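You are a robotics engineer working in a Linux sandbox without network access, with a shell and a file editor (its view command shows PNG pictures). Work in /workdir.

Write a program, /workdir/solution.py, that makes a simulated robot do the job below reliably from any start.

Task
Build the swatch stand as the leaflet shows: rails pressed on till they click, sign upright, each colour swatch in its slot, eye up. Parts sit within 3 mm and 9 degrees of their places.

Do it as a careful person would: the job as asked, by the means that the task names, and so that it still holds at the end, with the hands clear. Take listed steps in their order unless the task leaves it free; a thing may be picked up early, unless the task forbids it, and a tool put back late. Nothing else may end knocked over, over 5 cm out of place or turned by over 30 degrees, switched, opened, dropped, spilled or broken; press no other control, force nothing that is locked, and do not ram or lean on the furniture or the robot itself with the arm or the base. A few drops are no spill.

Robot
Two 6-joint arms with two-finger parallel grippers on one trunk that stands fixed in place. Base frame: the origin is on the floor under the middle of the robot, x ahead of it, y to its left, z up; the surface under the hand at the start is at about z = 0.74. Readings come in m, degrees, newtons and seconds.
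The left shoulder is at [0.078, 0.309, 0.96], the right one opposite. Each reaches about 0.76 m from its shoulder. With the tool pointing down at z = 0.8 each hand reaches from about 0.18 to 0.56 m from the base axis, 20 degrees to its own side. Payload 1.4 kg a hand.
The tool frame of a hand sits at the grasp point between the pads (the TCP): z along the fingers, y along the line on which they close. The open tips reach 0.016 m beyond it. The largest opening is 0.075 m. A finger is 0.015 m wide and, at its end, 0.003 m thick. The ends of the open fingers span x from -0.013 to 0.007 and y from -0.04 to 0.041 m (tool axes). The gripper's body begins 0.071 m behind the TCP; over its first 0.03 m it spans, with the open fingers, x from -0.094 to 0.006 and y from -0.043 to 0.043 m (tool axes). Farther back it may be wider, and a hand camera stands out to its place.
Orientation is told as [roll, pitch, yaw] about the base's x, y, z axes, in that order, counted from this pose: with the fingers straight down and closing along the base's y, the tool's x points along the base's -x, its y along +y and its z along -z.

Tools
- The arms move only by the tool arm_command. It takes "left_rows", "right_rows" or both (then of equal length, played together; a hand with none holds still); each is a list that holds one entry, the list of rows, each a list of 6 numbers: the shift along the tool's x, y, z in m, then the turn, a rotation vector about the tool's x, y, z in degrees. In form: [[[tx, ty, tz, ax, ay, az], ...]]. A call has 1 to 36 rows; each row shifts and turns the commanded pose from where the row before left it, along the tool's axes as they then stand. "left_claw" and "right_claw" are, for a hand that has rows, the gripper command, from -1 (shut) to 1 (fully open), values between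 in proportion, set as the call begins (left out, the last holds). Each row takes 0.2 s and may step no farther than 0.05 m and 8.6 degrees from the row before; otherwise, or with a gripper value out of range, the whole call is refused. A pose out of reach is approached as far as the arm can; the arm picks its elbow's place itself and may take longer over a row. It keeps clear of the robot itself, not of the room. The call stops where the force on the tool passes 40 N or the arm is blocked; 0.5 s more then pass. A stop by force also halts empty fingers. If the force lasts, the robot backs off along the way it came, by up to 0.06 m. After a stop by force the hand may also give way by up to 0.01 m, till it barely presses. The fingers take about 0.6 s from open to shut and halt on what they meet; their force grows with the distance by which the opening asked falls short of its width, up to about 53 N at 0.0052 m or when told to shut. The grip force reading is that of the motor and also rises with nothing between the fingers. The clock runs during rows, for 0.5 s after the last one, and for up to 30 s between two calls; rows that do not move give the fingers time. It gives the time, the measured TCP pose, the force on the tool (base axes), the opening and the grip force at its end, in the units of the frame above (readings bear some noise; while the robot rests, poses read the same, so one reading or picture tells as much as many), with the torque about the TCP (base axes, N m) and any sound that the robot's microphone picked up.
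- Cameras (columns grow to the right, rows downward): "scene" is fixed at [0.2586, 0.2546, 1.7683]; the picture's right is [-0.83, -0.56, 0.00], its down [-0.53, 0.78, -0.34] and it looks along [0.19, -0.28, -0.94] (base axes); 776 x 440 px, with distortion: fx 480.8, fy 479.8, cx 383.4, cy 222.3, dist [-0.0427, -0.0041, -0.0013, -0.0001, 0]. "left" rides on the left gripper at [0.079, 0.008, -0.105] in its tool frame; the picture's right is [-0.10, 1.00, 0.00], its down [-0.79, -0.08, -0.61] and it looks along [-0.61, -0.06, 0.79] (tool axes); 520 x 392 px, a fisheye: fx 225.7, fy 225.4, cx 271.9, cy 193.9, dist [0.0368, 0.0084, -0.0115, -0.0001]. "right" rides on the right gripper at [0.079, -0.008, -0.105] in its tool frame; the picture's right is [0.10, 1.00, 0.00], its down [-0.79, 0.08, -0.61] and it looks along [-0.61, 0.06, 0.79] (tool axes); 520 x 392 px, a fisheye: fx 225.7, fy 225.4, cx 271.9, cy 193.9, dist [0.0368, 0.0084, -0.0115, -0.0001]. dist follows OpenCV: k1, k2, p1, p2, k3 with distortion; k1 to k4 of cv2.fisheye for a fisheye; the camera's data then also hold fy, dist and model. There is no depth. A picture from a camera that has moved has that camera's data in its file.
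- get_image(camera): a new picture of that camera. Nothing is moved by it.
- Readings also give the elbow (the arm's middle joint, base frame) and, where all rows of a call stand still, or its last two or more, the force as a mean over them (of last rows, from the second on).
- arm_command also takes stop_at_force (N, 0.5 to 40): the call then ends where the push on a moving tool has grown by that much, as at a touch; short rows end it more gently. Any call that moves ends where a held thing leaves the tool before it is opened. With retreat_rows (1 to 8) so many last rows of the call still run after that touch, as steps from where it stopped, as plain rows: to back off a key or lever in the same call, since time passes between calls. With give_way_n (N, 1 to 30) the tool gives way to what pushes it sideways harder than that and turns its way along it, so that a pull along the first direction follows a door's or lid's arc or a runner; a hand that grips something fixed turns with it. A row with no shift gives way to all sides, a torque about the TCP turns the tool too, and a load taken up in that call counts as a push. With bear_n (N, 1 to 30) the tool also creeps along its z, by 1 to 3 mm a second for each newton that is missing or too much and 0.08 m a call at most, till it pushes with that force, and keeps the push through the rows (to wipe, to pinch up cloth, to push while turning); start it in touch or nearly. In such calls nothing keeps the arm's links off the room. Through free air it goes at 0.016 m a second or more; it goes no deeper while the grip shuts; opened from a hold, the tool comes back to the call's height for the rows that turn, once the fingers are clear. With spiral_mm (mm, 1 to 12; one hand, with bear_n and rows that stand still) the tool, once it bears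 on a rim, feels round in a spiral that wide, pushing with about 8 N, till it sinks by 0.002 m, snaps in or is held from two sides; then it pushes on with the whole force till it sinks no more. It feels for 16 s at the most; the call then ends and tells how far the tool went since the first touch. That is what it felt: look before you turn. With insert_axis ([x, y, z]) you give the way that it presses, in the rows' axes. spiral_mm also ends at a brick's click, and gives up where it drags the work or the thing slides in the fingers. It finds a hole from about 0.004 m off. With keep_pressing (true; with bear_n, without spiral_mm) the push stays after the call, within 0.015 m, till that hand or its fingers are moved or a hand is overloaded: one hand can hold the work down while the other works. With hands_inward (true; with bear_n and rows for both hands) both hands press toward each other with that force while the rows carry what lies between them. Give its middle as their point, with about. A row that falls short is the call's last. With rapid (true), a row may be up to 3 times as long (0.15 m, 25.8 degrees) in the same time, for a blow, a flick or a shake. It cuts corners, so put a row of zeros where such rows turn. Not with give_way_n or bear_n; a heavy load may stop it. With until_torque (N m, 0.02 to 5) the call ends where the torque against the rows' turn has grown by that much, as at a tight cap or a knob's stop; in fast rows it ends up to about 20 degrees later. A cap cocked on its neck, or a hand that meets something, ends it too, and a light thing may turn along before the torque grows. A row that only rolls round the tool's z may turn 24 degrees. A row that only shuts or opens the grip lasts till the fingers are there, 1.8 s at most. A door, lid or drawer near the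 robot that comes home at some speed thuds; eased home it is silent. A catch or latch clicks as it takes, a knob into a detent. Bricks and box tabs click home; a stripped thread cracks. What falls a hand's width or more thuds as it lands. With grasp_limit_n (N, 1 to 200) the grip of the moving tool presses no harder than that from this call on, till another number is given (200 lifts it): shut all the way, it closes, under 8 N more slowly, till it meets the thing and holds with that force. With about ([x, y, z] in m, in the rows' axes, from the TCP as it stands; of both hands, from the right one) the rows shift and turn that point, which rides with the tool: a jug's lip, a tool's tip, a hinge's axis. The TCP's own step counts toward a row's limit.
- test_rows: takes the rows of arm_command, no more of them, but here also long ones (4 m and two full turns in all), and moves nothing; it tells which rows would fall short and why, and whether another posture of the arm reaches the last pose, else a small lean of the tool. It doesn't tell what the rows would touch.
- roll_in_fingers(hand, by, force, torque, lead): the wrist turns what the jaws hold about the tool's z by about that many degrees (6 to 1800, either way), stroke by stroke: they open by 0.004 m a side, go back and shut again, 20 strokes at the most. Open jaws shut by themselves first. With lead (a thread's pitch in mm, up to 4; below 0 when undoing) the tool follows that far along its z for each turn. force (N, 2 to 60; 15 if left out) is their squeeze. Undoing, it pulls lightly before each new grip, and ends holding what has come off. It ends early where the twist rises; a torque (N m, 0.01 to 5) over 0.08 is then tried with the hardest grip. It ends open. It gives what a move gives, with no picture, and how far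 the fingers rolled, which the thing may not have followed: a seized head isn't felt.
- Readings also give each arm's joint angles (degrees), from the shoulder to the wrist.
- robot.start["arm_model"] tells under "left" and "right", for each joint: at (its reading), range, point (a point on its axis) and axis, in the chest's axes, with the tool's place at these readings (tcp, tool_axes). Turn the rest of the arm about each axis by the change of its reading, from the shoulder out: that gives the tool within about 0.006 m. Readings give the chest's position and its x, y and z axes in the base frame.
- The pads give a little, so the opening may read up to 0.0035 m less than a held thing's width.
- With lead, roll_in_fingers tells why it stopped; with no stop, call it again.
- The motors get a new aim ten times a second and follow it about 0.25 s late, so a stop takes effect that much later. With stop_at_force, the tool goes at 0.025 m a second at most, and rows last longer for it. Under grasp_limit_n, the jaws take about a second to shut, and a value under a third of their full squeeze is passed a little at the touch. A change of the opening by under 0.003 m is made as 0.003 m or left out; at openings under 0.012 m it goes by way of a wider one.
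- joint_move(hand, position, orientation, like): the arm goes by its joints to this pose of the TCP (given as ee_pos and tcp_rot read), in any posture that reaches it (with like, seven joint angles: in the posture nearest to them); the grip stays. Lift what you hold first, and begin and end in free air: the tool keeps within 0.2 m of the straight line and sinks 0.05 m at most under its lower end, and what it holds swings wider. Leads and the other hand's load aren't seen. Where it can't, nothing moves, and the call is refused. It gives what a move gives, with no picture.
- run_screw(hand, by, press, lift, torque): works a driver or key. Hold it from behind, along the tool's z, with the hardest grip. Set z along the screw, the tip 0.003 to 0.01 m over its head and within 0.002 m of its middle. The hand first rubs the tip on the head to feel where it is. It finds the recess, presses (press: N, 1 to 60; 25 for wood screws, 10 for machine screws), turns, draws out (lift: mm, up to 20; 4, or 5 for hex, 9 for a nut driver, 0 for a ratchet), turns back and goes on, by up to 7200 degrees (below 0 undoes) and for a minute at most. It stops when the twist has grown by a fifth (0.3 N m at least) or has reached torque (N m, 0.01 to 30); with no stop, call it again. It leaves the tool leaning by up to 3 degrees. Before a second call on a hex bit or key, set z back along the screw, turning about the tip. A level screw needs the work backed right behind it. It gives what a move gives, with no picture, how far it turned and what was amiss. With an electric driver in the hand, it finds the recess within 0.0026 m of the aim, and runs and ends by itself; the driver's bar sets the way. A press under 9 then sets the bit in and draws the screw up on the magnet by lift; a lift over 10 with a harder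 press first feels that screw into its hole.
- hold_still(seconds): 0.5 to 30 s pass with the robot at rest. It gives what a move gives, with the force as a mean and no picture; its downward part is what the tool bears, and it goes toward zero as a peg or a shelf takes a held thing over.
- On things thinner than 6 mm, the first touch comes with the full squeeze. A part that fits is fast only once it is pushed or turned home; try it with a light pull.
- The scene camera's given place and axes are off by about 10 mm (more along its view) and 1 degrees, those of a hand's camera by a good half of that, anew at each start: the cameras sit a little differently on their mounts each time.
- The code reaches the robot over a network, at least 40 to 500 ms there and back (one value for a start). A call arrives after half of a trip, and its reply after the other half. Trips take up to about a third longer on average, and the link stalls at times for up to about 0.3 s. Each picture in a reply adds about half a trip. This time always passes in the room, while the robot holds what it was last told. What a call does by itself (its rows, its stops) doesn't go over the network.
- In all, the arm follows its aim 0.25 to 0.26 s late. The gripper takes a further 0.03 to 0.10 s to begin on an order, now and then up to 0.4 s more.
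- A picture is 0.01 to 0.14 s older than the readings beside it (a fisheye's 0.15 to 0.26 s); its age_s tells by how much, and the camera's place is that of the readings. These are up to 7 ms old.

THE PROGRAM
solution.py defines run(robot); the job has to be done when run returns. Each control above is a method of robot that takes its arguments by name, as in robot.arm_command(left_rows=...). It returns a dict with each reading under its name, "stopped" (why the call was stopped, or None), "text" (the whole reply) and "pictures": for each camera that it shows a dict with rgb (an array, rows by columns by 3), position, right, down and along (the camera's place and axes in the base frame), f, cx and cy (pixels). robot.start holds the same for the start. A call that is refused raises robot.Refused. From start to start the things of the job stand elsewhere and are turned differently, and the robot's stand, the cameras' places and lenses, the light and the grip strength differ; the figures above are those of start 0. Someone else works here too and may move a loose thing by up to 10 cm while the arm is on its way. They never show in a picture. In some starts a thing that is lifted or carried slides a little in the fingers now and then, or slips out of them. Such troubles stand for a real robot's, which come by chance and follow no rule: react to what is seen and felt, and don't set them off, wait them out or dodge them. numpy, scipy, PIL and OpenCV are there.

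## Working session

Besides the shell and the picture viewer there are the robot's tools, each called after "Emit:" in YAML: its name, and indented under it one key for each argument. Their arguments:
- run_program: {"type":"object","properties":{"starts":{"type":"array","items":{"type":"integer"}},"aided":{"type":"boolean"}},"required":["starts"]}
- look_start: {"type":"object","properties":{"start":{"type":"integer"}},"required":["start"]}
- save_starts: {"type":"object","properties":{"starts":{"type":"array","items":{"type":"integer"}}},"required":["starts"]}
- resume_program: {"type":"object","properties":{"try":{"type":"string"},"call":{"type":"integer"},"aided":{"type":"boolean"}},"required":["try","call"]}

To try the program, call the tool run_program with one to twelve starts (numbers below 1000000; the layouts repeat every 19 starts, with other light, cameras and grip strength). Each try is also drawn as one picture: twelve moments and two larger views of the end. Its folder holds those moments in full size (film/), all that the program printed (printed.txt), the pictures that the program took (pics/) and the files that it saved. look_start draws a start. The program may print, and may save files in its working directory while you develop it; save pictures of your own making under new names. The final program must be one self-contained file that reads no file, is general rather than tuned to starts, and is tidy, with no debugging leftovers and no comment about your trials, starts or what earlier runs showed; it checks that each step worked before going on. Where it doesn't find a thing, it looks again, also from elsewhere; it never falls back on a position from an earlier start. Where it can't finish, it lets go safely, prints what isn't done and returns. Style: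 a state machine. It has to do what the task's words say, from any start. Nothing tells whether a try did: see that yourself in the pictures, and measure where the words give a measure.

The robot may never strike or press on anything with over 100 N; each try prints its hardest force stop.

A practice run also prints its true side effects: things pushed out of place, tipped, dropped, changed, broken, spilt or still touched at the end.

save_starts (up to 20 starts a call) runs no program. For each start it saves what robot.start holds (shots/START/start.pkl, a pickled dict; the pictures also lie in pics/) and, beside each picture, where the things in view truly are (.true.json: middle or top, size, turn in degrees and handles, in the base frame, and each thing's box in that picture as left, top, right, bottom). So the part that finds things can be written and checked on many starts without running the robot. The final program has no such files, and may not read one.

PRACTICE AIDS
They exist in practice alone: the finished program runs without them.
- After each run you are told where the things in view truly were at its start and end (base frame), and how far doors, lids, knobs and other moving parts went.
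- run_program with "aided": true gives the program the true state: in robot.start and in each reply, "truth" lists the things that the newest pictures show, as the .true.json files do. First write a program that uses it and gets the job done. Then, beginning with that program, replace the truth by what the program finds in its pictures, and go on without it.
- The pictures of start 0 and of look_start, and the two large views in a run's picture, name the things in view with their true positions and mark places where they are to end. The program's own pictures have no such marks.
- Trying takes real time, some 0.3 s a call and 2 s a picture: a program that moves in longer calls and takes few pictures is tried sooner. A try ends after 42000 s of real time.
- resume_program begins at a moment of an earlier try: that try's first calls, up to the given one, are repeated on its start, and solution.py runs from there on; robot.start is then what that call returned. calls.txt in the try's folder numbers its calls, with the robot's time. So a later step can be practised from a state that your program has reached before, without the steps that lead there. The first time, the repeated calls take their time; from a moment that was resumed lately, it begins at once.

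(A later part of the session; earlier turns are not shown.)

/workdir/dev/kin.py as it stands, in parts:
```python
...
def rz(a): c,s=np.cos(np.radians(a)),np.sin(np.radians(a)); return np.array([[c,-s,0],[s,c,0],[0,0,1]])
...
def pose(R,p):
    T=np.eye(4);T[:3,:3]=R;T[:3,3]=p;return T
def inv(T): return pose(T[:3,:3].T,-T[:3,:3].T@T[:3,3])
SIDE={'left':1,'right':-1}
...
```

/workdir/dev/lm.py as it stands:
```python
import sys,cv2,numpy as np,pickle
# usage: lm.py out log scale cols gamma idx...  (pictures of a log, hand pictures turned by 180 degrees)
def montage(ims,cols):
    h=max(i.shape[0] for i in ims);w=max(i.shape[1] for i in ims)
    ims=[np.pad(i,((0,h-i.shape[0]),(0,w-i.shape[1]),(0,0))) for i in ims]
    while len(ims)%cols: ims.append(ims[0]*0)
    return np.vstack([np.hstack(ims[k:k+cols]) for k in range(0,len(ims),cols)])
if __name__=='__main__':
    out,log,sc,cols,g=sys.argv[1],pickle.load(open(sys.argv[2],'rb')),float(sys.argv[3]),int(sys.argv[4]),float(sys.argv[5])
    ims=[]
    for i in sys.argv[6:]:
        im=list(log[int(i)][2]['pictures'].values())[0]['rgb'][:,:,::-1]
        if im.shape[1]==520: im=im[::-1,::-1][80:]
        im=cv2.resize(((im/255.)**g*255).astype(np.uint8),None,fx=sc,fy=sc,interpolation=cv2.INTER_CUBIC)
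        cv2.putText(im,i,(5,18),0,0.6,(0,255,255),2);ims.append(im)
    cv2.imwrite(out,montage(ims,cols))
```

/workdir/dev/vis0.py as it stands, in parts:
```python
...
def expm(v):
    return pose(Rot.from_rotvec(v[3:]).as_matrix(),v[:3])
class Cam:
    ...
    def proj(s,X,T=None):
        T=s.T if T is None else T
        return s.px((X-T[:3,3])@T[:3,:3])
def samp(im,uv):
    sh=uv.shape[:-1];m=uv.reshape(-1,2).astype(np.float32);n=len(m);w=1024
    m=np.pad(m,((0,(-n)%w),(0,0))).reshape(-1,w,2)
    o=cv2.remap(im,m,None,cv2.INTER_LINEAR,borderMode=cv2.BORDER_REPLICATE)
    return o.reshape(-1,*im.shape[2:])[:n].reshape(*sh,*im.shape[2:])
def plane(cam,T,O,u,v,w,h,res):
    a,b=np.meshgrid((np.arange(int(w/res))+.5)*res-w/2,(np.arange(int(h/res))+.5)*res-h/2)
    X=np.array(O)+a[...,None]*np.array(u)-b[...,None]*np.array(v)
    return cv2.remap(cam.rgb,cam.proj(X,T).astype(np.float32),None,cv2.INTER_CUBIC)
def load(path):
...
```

View /workdir/v/a.png

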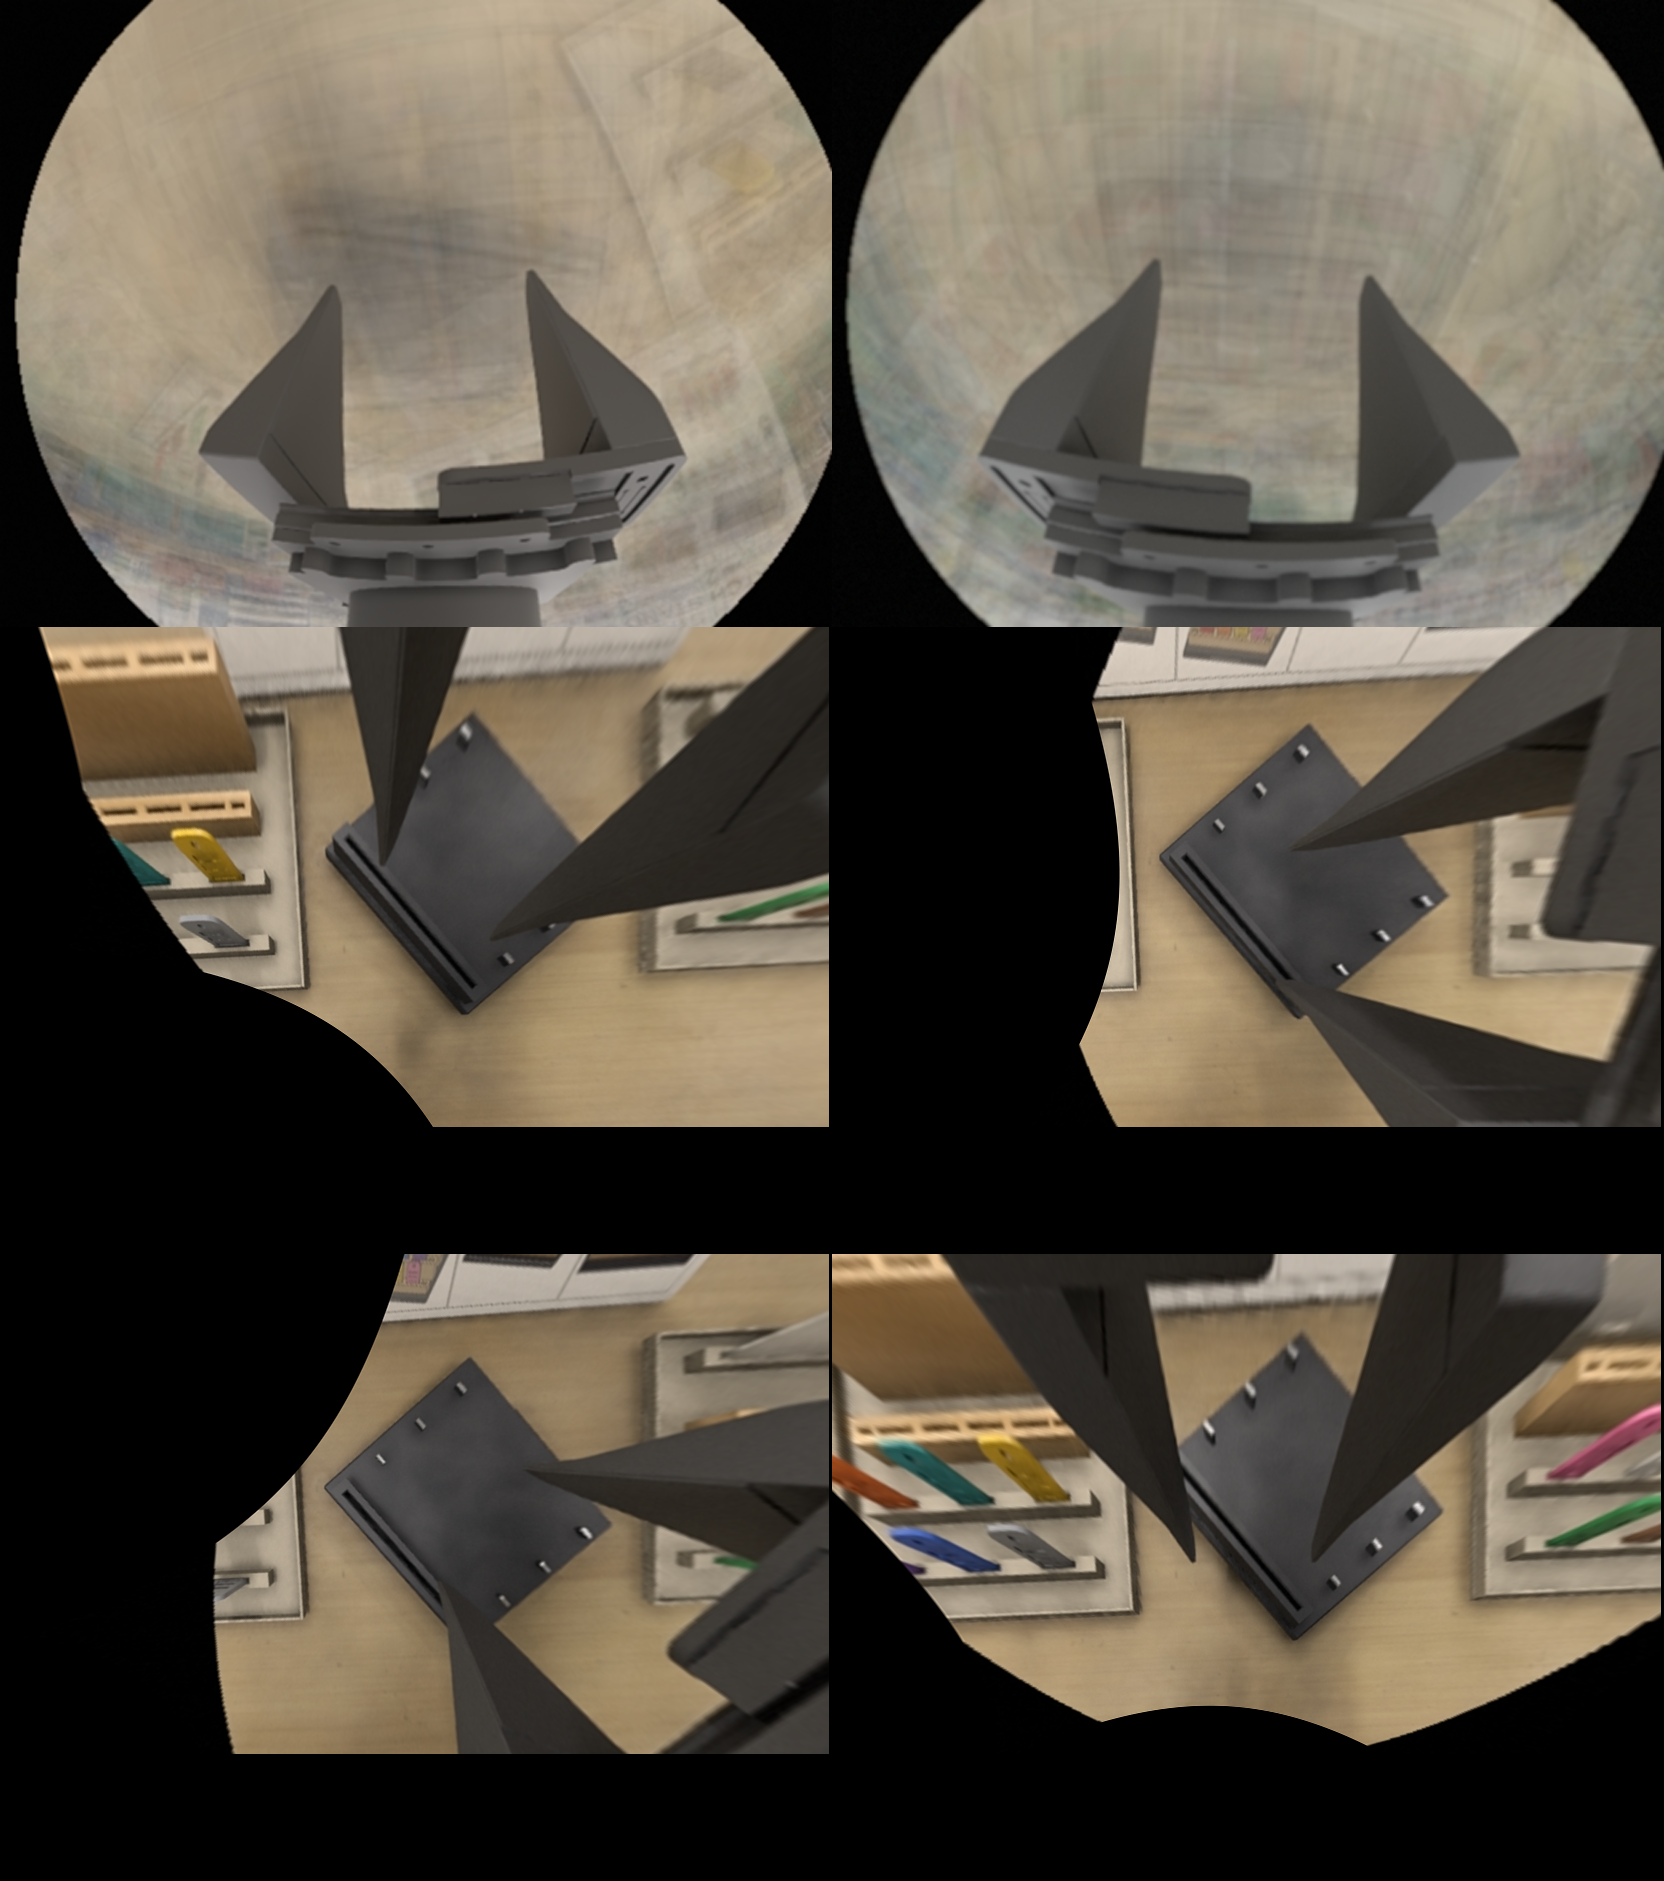

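```bash
cd /workdir/dev && cat > cal0.py <<'E'
from vis0 import *
from scipy.optimize import least_squares
from lm import montage
E3=np.eye(3)
def seg(a,b,nA,nB,kind,step=.004,cut=.002):
    a=np.array(a,float);b=np.array(b,float);L=np.linalg.norm(b-a);t=(b-a)/L
    return a,b,np.array(nA,float),np.array(nB,float),kind
def box_edges(lo,hi,kind=0,bottom=True,vert=True):
    out=[];c=np.array([lo,hi],float)
    for ax in range(3):
        if ax==2 and not vert: continue
        i,j=[k for k in range(3) if k!=ax]
        for si in(0,1):
            for sj in(0,1):
                if not bottom and ax!=2 and sj==0: continue
                a=np.zeros(3);a[i]=c[si,i];a[j]=c[sj,j];b=a.copy();a[ax]=c[0,ax];b[ax]=c[1,ax]
                out.append(seg(a,b,E3[i]*(2*si-1),E3[j]*(2*sj-1),kind))
    return out
def hole(x0,x1,y0,y1,z,kind=1):
    up=E3[2]
    return [seg([x0,y0,z],[x1,y0,z],up,up,kind),seg([x1,y0,z],[x1,y1,z],up,up,kind),seg([x1,y1,z],[x0,y1,z],up,up,kind),seg([x0,y1,z],[x0,y0,z],up,up,kind)]
def hidden(X,eye,boxes):
    h=np.zeros(len(X),bool);D=eye-X;L=np.linalg.norm(D,axis=1)
    for T,lo,hi in boxes:
        x=(X-T[:3,3])@T[:3,:3];d=D@T[:3,:3]+1e-12
        a=(np.array(lo)+3e-4-x)/d;b=(np.array(hi)-3e-4-x)/d
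        t0=np.minimum(a,b).max(1);t1=np.maximum(a,b).min(1)
        h|=(t1>np.maximum(t0,0))&(t0<1)
    return h
def masks(C):
    M={}
    for h in SIDE:
        A=np.array([c.im.mean(2) for c in C.values() if c.name==h and c.r[h+'_opening']>.07][-34:])
        if len(A)==0: continue
        m=(np.percentile(A,85,axis=0)<95).astype(np.uint8)
        m[330:]=1
        M[h]=cv2.dilate(cv2.morphologyEx(m,cv2.MORPH_OPEN,np.ones((2,2))),np.ones((7,7)))>0
    return M
def expand(edges,counts=None,step=.004,cut=.003):
    P=[];Tn=[];A=[];B=[];K=[];I=[];cs=[]
    for k,(a,b,nA,nB,kind) in enumerate(edges):
        L=np.linalg.norm(b-a);n=counts[k] if counts else max(1,int((L-2*cut)/step)+1);cs.append(n);t=(b-a)/L
        s=np.linspace(cut,L-cut,n) if n>1 else np.array([L/2])
        P.append(a+s[:,None]*t);Tn+=[t]*n;A+=[nA]*n;B+=[nB]*n;K+=[kind]*n;I+=[k]*n
    return np.vstack(P),np.array(Tn),np.array(A),np.array(B),np.array(K),np.array(I),cs
def look(cam,T,P,Tn,A,B,boxes,mask):
    eye=T[:3,3];V=eye-P;V/=np.linalg.norm(V,axis=1)[:,None]
    fa=(V*A).sum(1);fb=(V*B).sum(1)
    uv=cam.proj(P,T);t=cam.proj(P+Tn*1e-4,T)-uv;t/=np.linalg.norm(t,axis=1)[:,None]+1e-12
    n=np.stack([t[:,1],-t[:,0]],1)
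    H,W=mask.shape
    ok=(np.maximum(fa,fb)>.05)&(uv[:,0]>3)&(uv[:,0]<W-4)&(uv[:,1]>3)&(uv[:,1]<H-4)&~hidden(P,eye,boxes)
    q=np.clip(uv,0,[W-1,H-1]).round().astype(int);ok&=~mask[q[:,1],q[:,0]]
    return uv,t,n,ok,fa,fb
def match(cam,uv,t,n,rad,sig=None):
    s=np.arange(-rad-1,rad+1.01,.5)
    G=uv[:,None,None]+s[None,:,None,None]*n[:,None,None]+np.array([-1.5,-.5,.5,1.5])[None,None,:,None]*t[:,None,None]
    pr=samp(cam.im,G).mean(2)
    g=np.linalg.norm(pr[:,2:]-pr[:,:-2],axis=2);s=s[1:-1]
    pk=(g[:,1:-1]>=g[:,:-2])&(g[:,1:-1]>g[:,2:])
    sc=g[:,1:-1]*pk*np.exp(-.5*(s[1:-1]/(sig or rad))**2)
    k=sc.argmax(1)+1;i=np.arange(len(k));a,b,c=g[i,k-1],g[i,k],g[i,k+1]
    return s[k]+.25*(a-c)/np.minimum(a-2*b+c,-1e-6),b*(sc.max(1)>0)
def fitcam(cam,T,edges,boxes,mask,rads=(20,12,8,5,3,2,2),silonly=False):
    P,Tn,A,B,K,I,_=expand(edges)
    for rad in rads:
        uv,t,n,ok,fa,fb=look(cam,T,P,Tn,A,B,boxes,mask)
        if silonly or rad>4: ok&=(np.minimum(fa,fb)<0)
        d,g=match(cam,uv[ok],t[ok],n[ok],rad);w=np.minimum(g/15,1)*(g>4);tg=uv[ok]+d[:,None]*n[ok]
        f=lambda v:np.r_[((cam.proj(P[ok],T@expm(v))-tg)*n[ok]).sum(1)*w,v/[.01,.01,.01,.05,.05,.05]*rad/6]
        r=least_squares(f,np.zeros(6),loss='cauchy',f_scale=rad/5,x_scale=[.01]*3+[.05]*3);T=T@expm(r.x)
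    return T,np.median(np.abs(r.fun[:-6][w>0])),int((w>0).sum())
def draw(cam,T,edges,boxes,mask,sc=3,g=.7):
    P,Tn,A,B,K,I,_=expand(edges)
    uv,t,n,ok,fa,fb=look(cam,T,P,Tn,A,B,boxes,mask)
    im=cv2.resize(((cam.rgb[:,:,::-1]/255.)**g*255).astype(np.uint8),None,fx=sc,fy=sc,interpolation=cv2.INTER_CUBIC)
    for p in uv[ok]: cv2.circle(im,tuple(((p+.5)*sc*16-8).astype(int)),10,(0,0,255),-1,cv2.LINE_AA,4)
    return im
E
cat > t2.py <<'E'
from cal0 import *
C=load('../runs/004_start0/log.pkl');M=masks(C)
TP=pose(rz(-165),[.468,.013,.74])
lo,hi=[-.105,-.092,0],[.105,.092,.012]
ed=box_edges(lo,hi);bx=[(np.eye(4),lo,hi),(np.eye(4),[-.1,.065,0],[.1,.088,.027])]
ims=[]
for i in (86,90,94,98,100,102,166,170):
    c=C[i];T0=inv(TP)@c.T
    T,e,n=fitcam(c,T0,ed,bx,M[c.name],silonly=True)
    print(i,e,n,(TP@T-c.T)[:3,3]*1000,np.degrees(Rot.from_matrix((TP@T@inv(c.T))[:3,:3]).as_rotvec()))
    im=plane(c,T,[0,0,.012],[1,0,0],[0,1,0],.24,.22,.0005)[:,:,::-1];im=((im/255.)**.6*255).astype(np.uint8)
    for k in range(-10,11,2):
        cv2.line(im,(240+k*20,0),(240+k*20,8),(0,0,255));cv2.line(im,(0,220+k*20),(8,220+k*20),(0,0,255))
    cv2.rectangle(im,(30,36),(450,404),(0,255,0));ims.append(im)
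cv2.imwrite('../v/a.png',montage(ims,4))
E
python3 t2.py
```

```text
86 0.12190885413485605 84 [-4.67 -6.09 -2.41] [-0.46 -2.79  1.08]
90 0.08138366770075399 117 [-11.42  -6.89  -0.4 ] [-0.37 -3.01  1.3 ]
94 0.08539195759232249 118 [-11.11  -5.21   1.97] [-0.76 -2.1   1.32]
98 0.18699253825983264 82 [-1.83 -2.08 -3.49] [-0.52 -2.9   0.69]
100 0.09508358527819652 93 [-0.69 -0.44 -2.62] [ 0.91 -2.39  1.21]
102 0.12792957611846767 110 [-2.76 -3.28 -5.6 ] [-0.26 -3.06  1.14]
166 0.0963051024325268 171 [-1.85 -0.18  6.05] [-0.32 -0.45  0.84]
170 0.11517078351132527 118 [ 17.71 -34.22 -13.3 ] [6.33 2.63 0.68]
```

View /workdir/v/a.png

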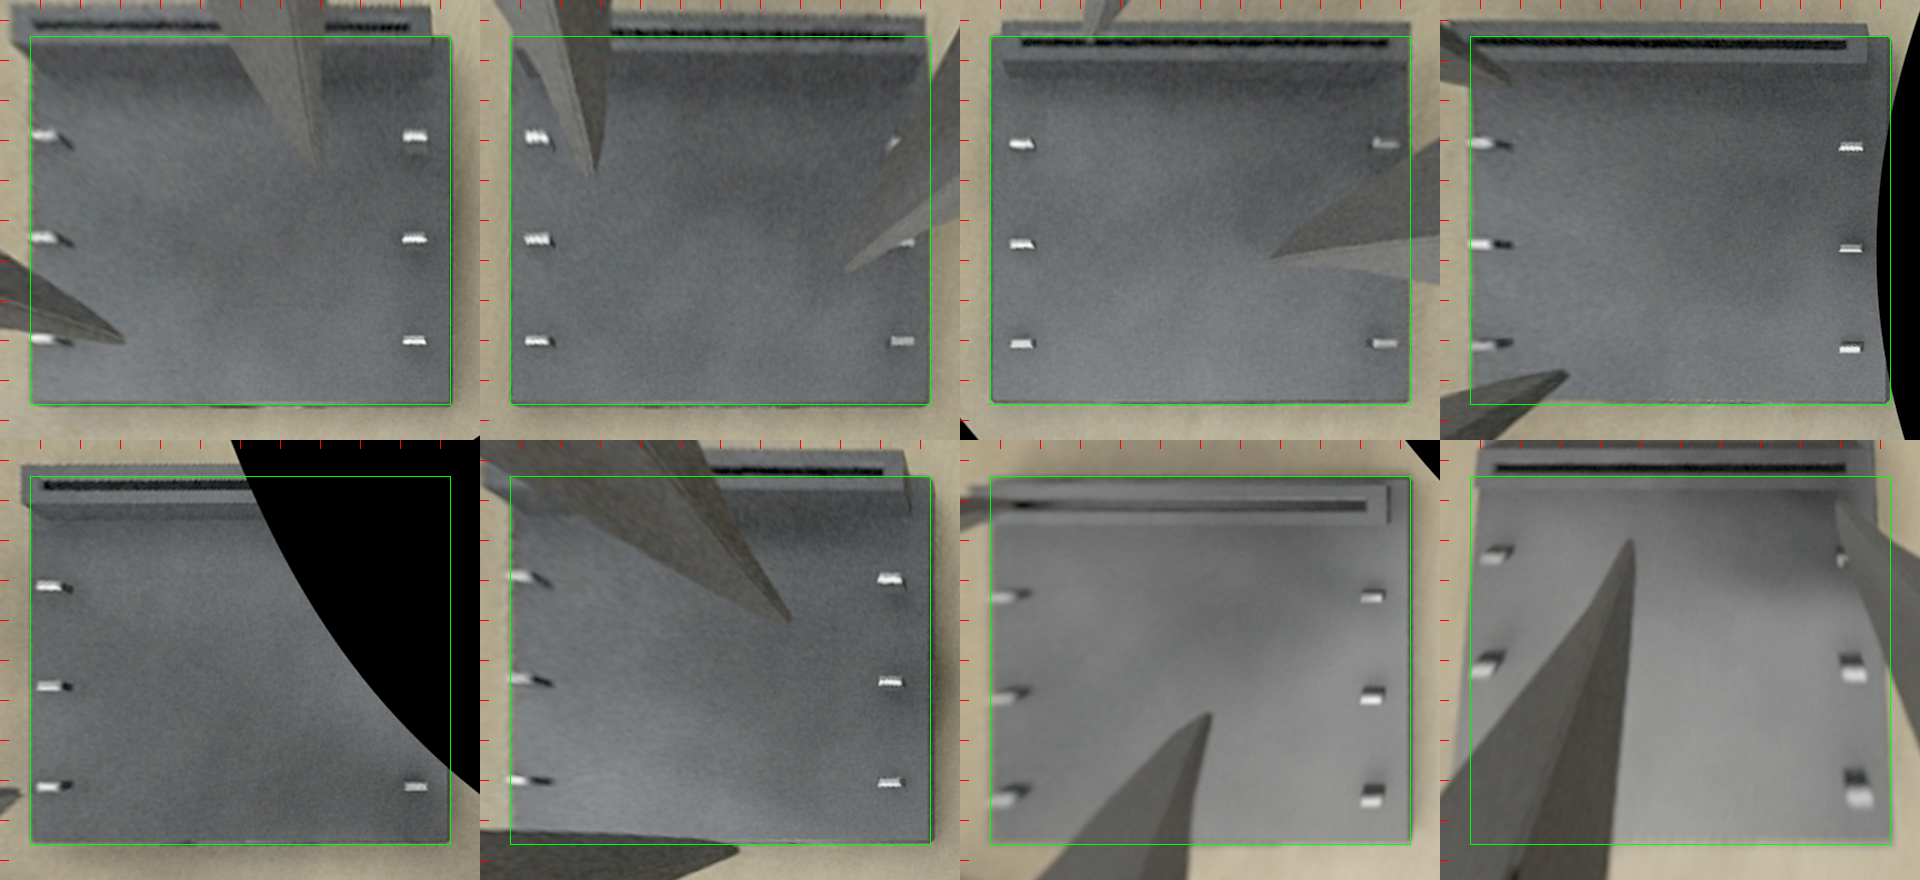

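```bash
cd /workdir && python3 dev/lm.py v/a.png runs/004_start15/log.pkl 1.7 2 0.9 112 114 118 126 144 146
```

```text
(no output)
```

View /workdir/v/a.png

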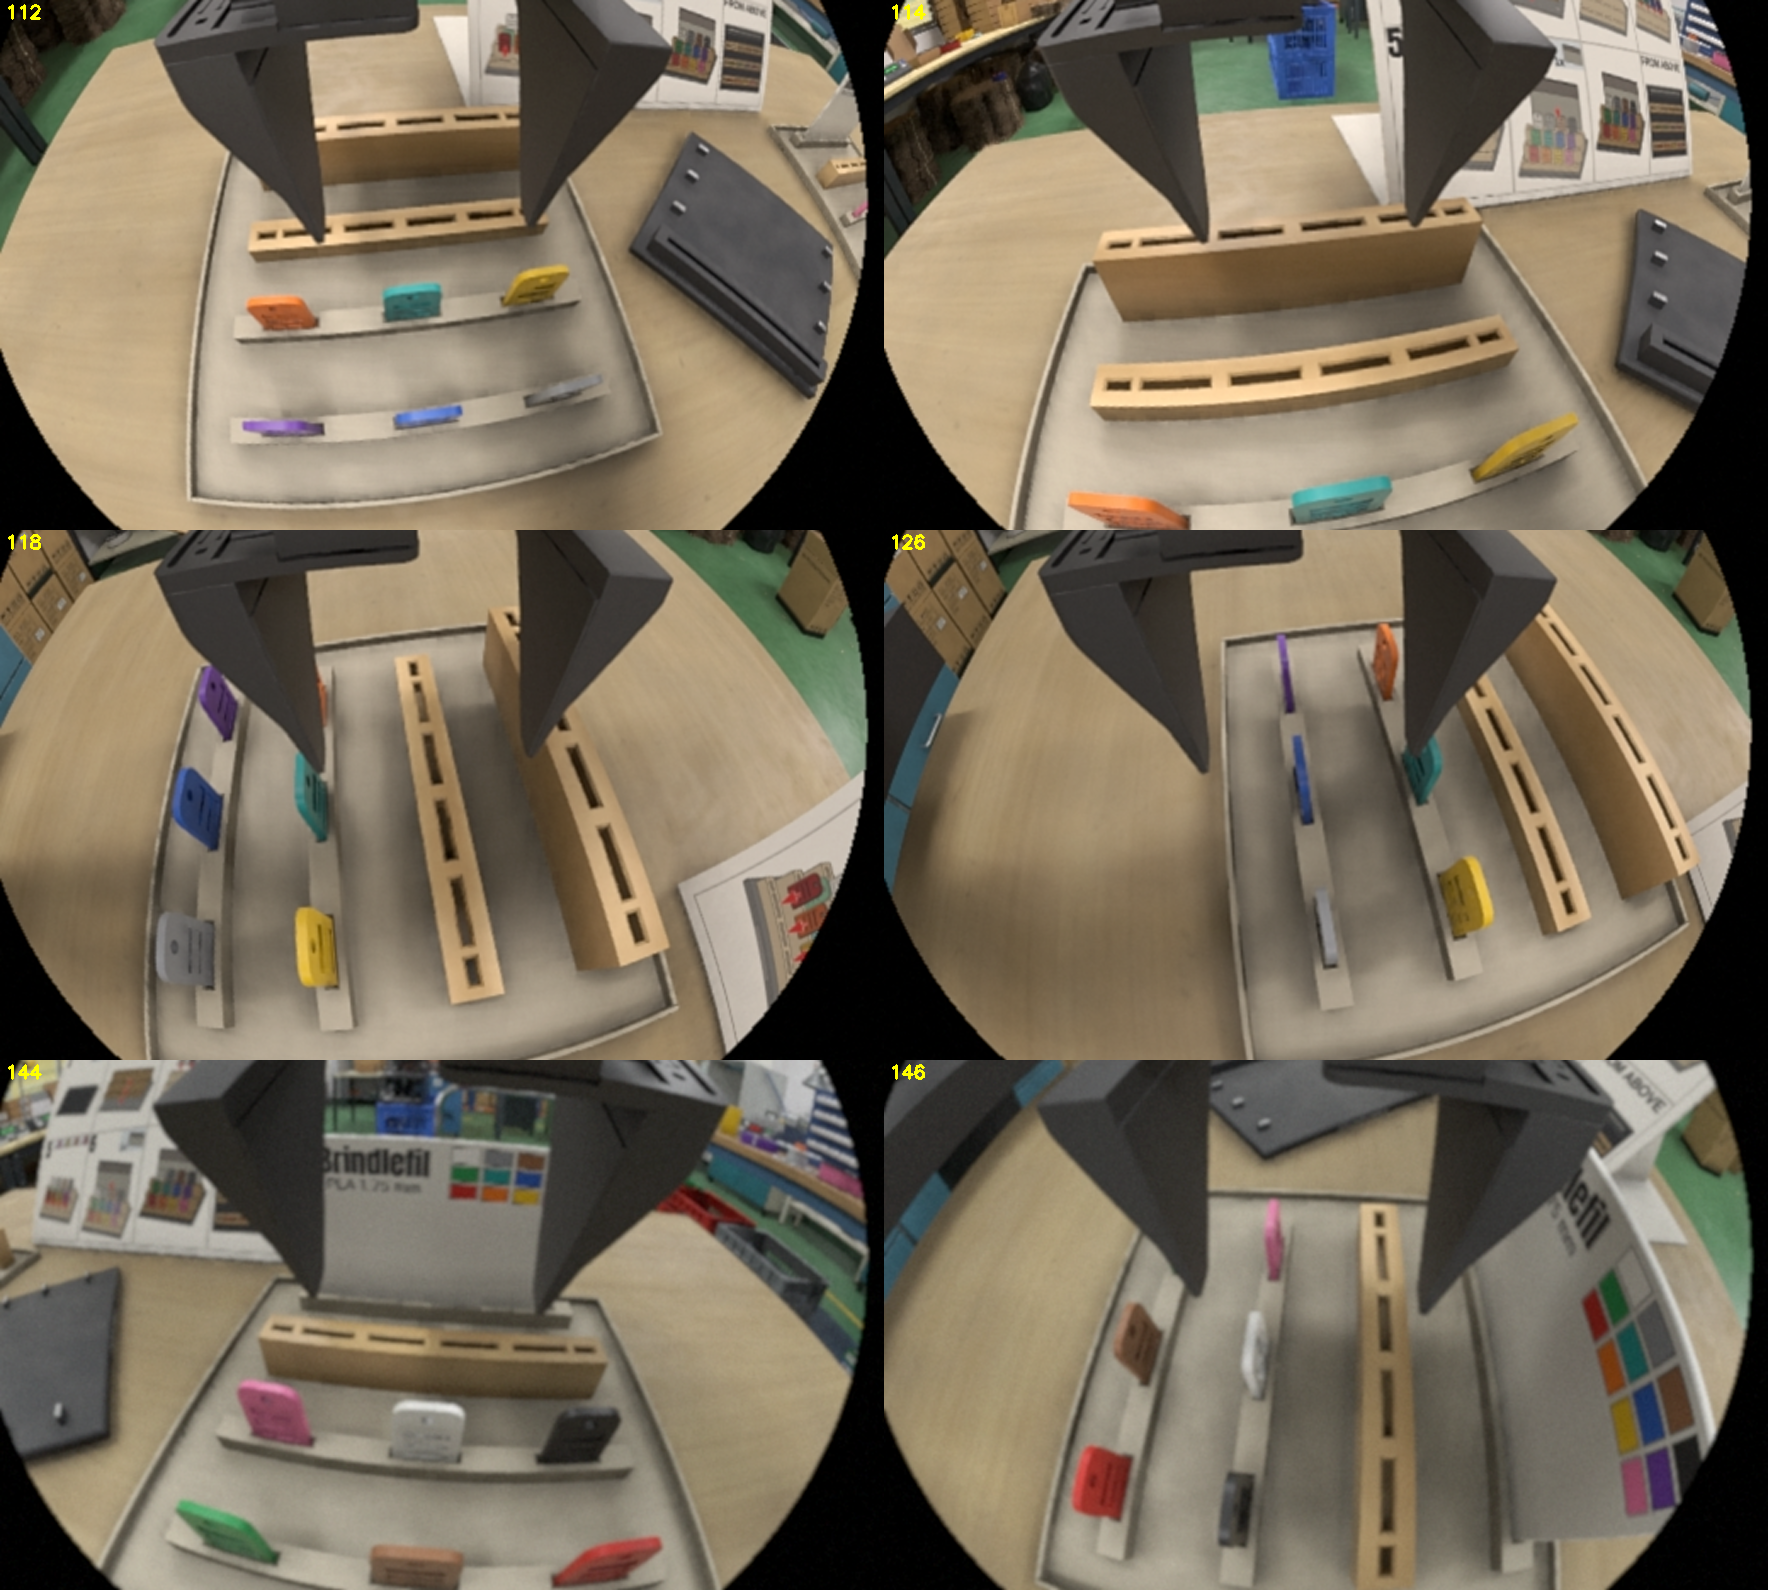

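```bash
cd /workdir/dev && cat > t3.py <<'E'
from cal0 import *
import sys
C=load('../runs/004_start15/log.pkl');M=masks(C)
G=dict(px=.496,py=.007,pyaw=39.,ph=.012,rl=.095,ry0=.067,ry1=.087,sl=.087,sy=.077,sw=.003,tx=.088,tl=.005,tw=.002,tz=.020,ty=-.014,tp=.05,
 x0=.39,x1=.665,yh=.125,rim=.012,rw=.003,stl=.1,stw=.007,sth=.014,gl=.095,gw=.007,gh=.014,pit=.04,sll=.017,slw=.0035,hx=.088,hl=.006,hw=.0035,rlen=.099,rwid=.011,tsl=.017,tsw=.003)
def xf(T,ed): return [(T[:3,:3]@a+T[:3,3],T[:3,:3]@b+T[:3,3],T[:3,:3]@A,T[:3,:3]@B,k) for a,b,A,B,k in ed]
def model(g):
    ed=[];bx=[]
    def add(T,lo,hi,**kw): ed.extend(xf(T,box_edges(lo,hi,**kw)));bx.append((T,lo,hi))
    T=pose(rz(g['pyaw']),[g['px'],g['py'],.74])
    add(T,[-.105,-.092,0],[.105,.092,g['ph']],bottom=False,vert=False)
    add(T,[-g['rl'],g['ry0'],g['ph']],[g['rl'],g['ry1'],.027],bottom=False)
    ed.extend(xf(T,hole(-g['sl'],g['sl'],g['sy']-g['sw'],g['sy']+g['sw'],.027)))
    for sx in(-1,1):
        for k in(-1,0,1):
            x=sx*g['tx'];y=g['ty']+k*g['tp']
            add(T,[x-g['tl'],y-g['tw'],g['ph']],[x+g['tl'],y+g['tw'],g['tz']],bottom=False,vert=False,kind=2)
    for y,rails in((.305,[(.555,.016),(.615,.048)]),(-.305,[(.555,.032)])):
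        T=pose(np.eye(3),[0,y,.74]);w=g['rw']
        ed.extend(xf(T,box_edges([g['x0'],-g['yh'],0],[g['x1'],g['yh'],g['rim']],bottom=False,vert=False)))
        ed.extend(xf(T,hole(g['x0']+w,g['x1']-w,-g['yh']+w,g['yh']-w,g['rim'],0)))
        for x in(.435,.495):
            add(T,[x-g['stw'],-g['stl'],.004],[x+g['stw'],g['stl'],g['sth']])
            for k in(-1,0,1):
                lo,hi=[x-.002,k*.07-.015,.004],[x+.002,k*.07+.015,.054]
                bx.append((T,lo,hi));ed.extend(xf(T,box_edges([lo[0],lo[1]+.003,lo[2]],[hi[0],hi[1]-.003,hi[2]],bottom=False,vert=False)[:4]))
                ed.extend(xf(T,box_edges([lo[0],lo[1],.018],[hi[0],hi[1],.048])[8:]))
        for x,h in rails:
            R=pose(rz(90),[x,y,.744])
            add(R,[-g['rlen'],-g['rwid'],0],[g['rlen'],g['rwid'],h])
            for k in(-1.5,-.5,.5,1.5): ed.extend(xf(R,hole(k*g['pit']-g['sll'],k*g['pit']+g['sll'],-g['slw'],g['slw'],h)))
            for k in(-1,1): ed.extend(xf(R,hole(k*g['hx']-g['hl'],k*g['hx']+g['hl'],-g['hw'],g['hw'],h)))
        if y<0:
            add(T,[.62-g['gw'],-g['gl'],.004],[.62+g['gw'],g['gl'],g['gh']])
            add(T,[.618,-.085,.004],[.622,.085,.132],bottom=False)
    return ed,bx
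ids=[86,88,90,92,94,96,98,100,102,104,106,110,112,114,116,118,120,122,124,126,128,130,132,134,136,142,144,146,148,150,152,154,156,160,162,164,166,168,170]
ed,bx=model(G);TT={}
for i in ids:
    c=C[i];TT[i],e,n=fitcam(c,c.T,ed,bx,M[c.name],rads=(14,10,7,5,4,3));print(i,round(e,2),n,end='; ')
keys=[k for k in G if k not in('tsl','tsw')]
for rad in(5,4,3,3,2,2,1.5,1.5):
    ed,bx=model(G);P,Tn,A,B,K,I,cs=expand(ed)
    dP=[]
    for k in keys:
        g=dict(G);g[k]+=1e-5;dP.append((expand(model(g)[0],cs)[0]-P)/1e-5)
    nk=len(keys);H=np.zeros((nk+6*len(ids),)*2);b=np.zeros(len(H));res=[]
    for j,i in enumerate(ids):
        c=C[i];T=TT[i];uv,t,n,ok,fa,fb=look(c,T,P,Tn,A,B,bx,M[c.name]);dist=np.linalg.norm(P-T[:3,3],axis=1);ok&=dist<.33
        d,g=match(c,uv[ok],t[ok],n[ok],rad);w=np.minimum(g/15,1)*(g>4)/(1+(d/(rad/4))**2);res+=list(np.abs(d[g>4]))
        J=[((c.proj(P[ok]+q[ok]*1e-5,T)-uv[ok])*n[ok]).sum(1)/1e-5 for q in dP]+[((c.proj(P[ok],T@expm(v*1e-5))-uv[ok])*n[ok]).sum(1)/1e-5 for v in np.eye(6)]
        J=np.array(J).T;ix=np.r_[np.arange(nk),nk+6*j+np.arange(6)]
        H[np.ix_(ix,ix)]+=J.T@(J*w[:,None]);b[ix]+=J.T@(w*d)
    x=np.linalg.solve(H+np.diag([1e-2 if k=='pyaw' else 1e4 for k in keys]+[10]*(6*len(ids))),b)
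    for k,v in zip(keys,x): G[k]+=v
    for j,i in enumerate(ids): TT[i]=TT[i]@expm(x[nk+6*j:nk+6*j+6])
    print(rad,np.median(res))
print({k:round(float(v*1000),2) for k,v in G.items()})
ed,bx=model(G)
pickle.dump((G,TT),open('cal15.pkl','wb'))
for i in ids:
    c=C[i];print(i,c.name,ik(c.name,c.tool)[0].round(),(TT[i]-c.T)[:3,3]*1000,np.degrees(Rot.from_matrix((TT[i]@inv(c.T))[:3,:3]).as_rotvec()))
cv2.imwrite('../v/a.png',montage([draw(C[i],TT[i],ed,bx,M[C[i].name],2)[:560,120:1000] for i in(102,118,146,166)],2))
E
time python3 t3.py
```

```text
86 0.71 1455; 88 0.4 2840; 90 0.81 568; 92 0.82 1226; 94 0.55 970; 96 0.72 986; 98 0.92 1975; 100 0.35 943; 102 0.51 2265; 104 0.91 1563; 106 0.49 1742; 110 0.39 2782; 112 0.86 1888; 114 1.01 612; 116 0.24 648; 118 0.96 945; 120 0.86 931; 122 0.76 903; 124 0.83 840; 126 0.87 936; 128 0.38 1906; 130 0.48 1203; 132 1.12 1216; 134 0.37 1212; 136 0.61 1047; 142 0.86 1158; 144 0.86 1168; 146 0.85 1116; 148 0.59 1053; 150 0.79 1190; 152 0.71 941; 154 0.68 966; 156 0.66 1027; 160 0.72 2414; 162 0.81 2277; 164 0.69 653; 166 0.88 985; 168 0.87 1081; 170 0.77 428; 5 1.1663548424839973
4 0.8239015936851501
3 0.6046982854604721
3 0.5648830756545067
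2 0.46029268577694893
2 0.4327872321009636
1.5 0.3857524134218693
1.5 0.3703802078962326
{'px': 495.75, 'py': 6.79, 'pyaw': 38828.01, 'ph': 11.88, 'rl': 95.12, 'ry0': 68.15, 'ry1': 86.53, 'sl': 86.71, 'sy': 77.15, 'sw': 2.8, 'tx': 87.18, 'tl': 5.25, 'tw': 0.5, 'tz': 21.26, 'ty': -13.87, 'tp': 49.15, 'x0': 393.41, 'x1': 663.42, 'yh': 128.31, 'rim': 10.3, 'rw': 0.01, 'stl': 102.22, 'stw': 6.96, 'sth': 15.88, 'gl': 99.86, 'gw': 8.1, 'gh': 17.35, 'pit': 40.28, 'sll': 15.79, 'slw': 2.53, 'hx': 87.39, 'hl': 6.0, 'hw': 2.36, 'rlen': 99.28, 'rwid': 11.06, 'tsl': 17.0, 'tsw': 3.0}
86 left [-35.  43.  78.  50.   6.   5.] [  6.06 -19.95   4.35] [4.97 2.01 0.23]
88 left [-31.  45.  63.  63.   5.  30.] [ 2.53 12.16 -0.9 ] [ 0.03  2.27 -3.01]
90 left [-38.  45.  73.  55.   6. -52.] [ 28.48   8.45 -12.87] [-1.56  4.86 -3.28]
92 left [-32.  34.  91.  36. -11. -54.] [25.51 -8.71 -3.  ] [ 1.82  3.79 -3.37]
94 left [-41.  46.  70.  52.   9. -80.] [13.77  1.19 -7.97] [ 0.74  2.94 -2.75]
96 left [-39.  47.  70.  43.  15. -10.] [22.08  7.47  0.02] [ 1.67  4.98 -4.27]
98 left [-34.  44.  73.  51.   8.  52.] [  2.62  -1.86 -10.6 ] [ 1.11  1.   -1.89]
100 left [-22.  39.  83.  54.   2.  82.] [-4.14  8.19 -3.23] [-0.55  2.15 -2.89]
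102 left [-34.  44.  80.  52.   3.  34.] [ 3.76 13.65  0.68] [-0.28  2.36 -2.53]
104 left [-46.  25. 111.  14.  27.   9.] [ 8.05 -6.72  3.46] [3.37 3.73 0.66]
106 left [-29.  52.  58.  56.   8.  -1.] [ 8.01 10.29 -1.97] [ 0.27  2.1  -2.91]
110 left [ 0. 38. 67. 75. -0.  0.] [ 0.48 10.57 -4.12] [-1.95  0.7  -2.75]
112 left [-0. 53. 54. 73.  0.  0.] [3.48 3.08 1.05] [-1.61  2.19 -2.18]
114 left [-0. 53. 59. 48.  0.  0.] [ 3.85  7.41 -9.78] [-0.53 -0.76 -0.08]
116 left [-0. 53. 62. 35.  0.  0.] [ 2.47 10.65 -1.37] [-0.02  2.57 -2.83]
118 left [ 5. 58. 53. 69.  0. 85.] [-4.6  14.22 11.32] [-5.8   0.27 -0.78]
120 left [-1. 57. 54. 69.  0. 91.] [ 4.91 13.31 12.06] [-5.24  1.9   0.03]
122 left [ 5. 55. 61. 50. -1. 85.] [-1.01 -2.95 10.45] [-1.12  0.82 -3.16]
124 left [ 6. 44. 78. 58. -0. 84.] [-12.24   5.06   7.96] [-1.15 -1.79 -1.95]
126 left [ 6. 32. 98. 50. -0. 84.] [-24.9    0.02  -8.47] [-1.18 -4.34 -1.48]
128 left [ 0. 40. 85. 55. -0.  0.] [ 2.59 10.89 -1.44] [-1.96  1.55 -2.31]
130 left [ -7.  32.  99.  50.   0. -83.] [11.02  3.35 -6.48] [-1.74  2.36 -2.1 ]
132 left [ -6.  43.  79.  58.  -0. -84.] [ 1.66 -1.96 -6.  ] [-0.4  -1.   -1.74]
134 left [  1.  56.  55.  68.  -0. -91.] [10.65 -1.27 -8.3 ] [-1.2   1.28 -2.72]
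136 left [  0.  54.  62.  49.   0. -91.] [10.87  2.22 -8.73] [-0.81  2.29 -2.98]
142 right [-0. 53. 55. 72.  0.  0.] [ 8.13  5.56 -9.11] [-0.4   0.58 -1.3 ]
144 right [ 0. 29. 97. 29.  0.  0.] [10.58  3.27 -7.  ] [ 0.57  0.9  -0.81]
146 right [ 5. 48. 69. 63.  0. 85.] [-1.9   7.51 -5.8 ] [-0.74  1.69 -1.53]
148 right [ 6. 32. 98. 50.  0. 84.] [-1.42  8.47 -4.37] [-1.22  1.76 -0.99]
150 right [ 0. 40. 85. 55. -0.  0.] [  8.4    5.54 -10.41] [-0.07  0.53 -0.72]
152 right [ -6.  32.  99.  50.  -0. -83.] [ 6.66 -6.08 -6.88] [-0.18  1.62 -0.82]
154 right [ -6.  48.  69.  63.   0. -84.] [ 7.13 -9.2  -8.18] [ 0.58  1.08 -1.02]
156 right [ -6.  47.  53.  80.  -0. -84.] [ 14.51  -6.57 -11.81] [-0.02  2.77 -0.94]
160 right [ 13.  36.  70.  69.  -1. -13.] [10.61 -0.01 -4.92] [ 0.18  1.23 -1.15]
162 right [ 31.  46.  67.  58.  -5. -30.] [ 6.61 -5.48  1.3 ] [0.59 1.28 0.16]
164 right [40. 48. 68. 57. -6. 50.] [9.97 5.65 2.14] [-1.74  3.92 -1.14]
166 right [ 39.  44.  75.  46. -12.   8.] [13.51  4.73  9.3 ] [-0.36  4.4  -0.52]
168 right [ 31.  44.  74.  54.  -5. -70.] [ 5.99  8.94 -7.08] [-2.81  1.06  0.  ]
170 right [39. 44. 82. 46. -6. 71.] [ 4.69 -0.66 -4.98] [-0.22  3.12 -0.93]
real	0m18.122s
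user	0m26.776s
sys	0m0.325s
```

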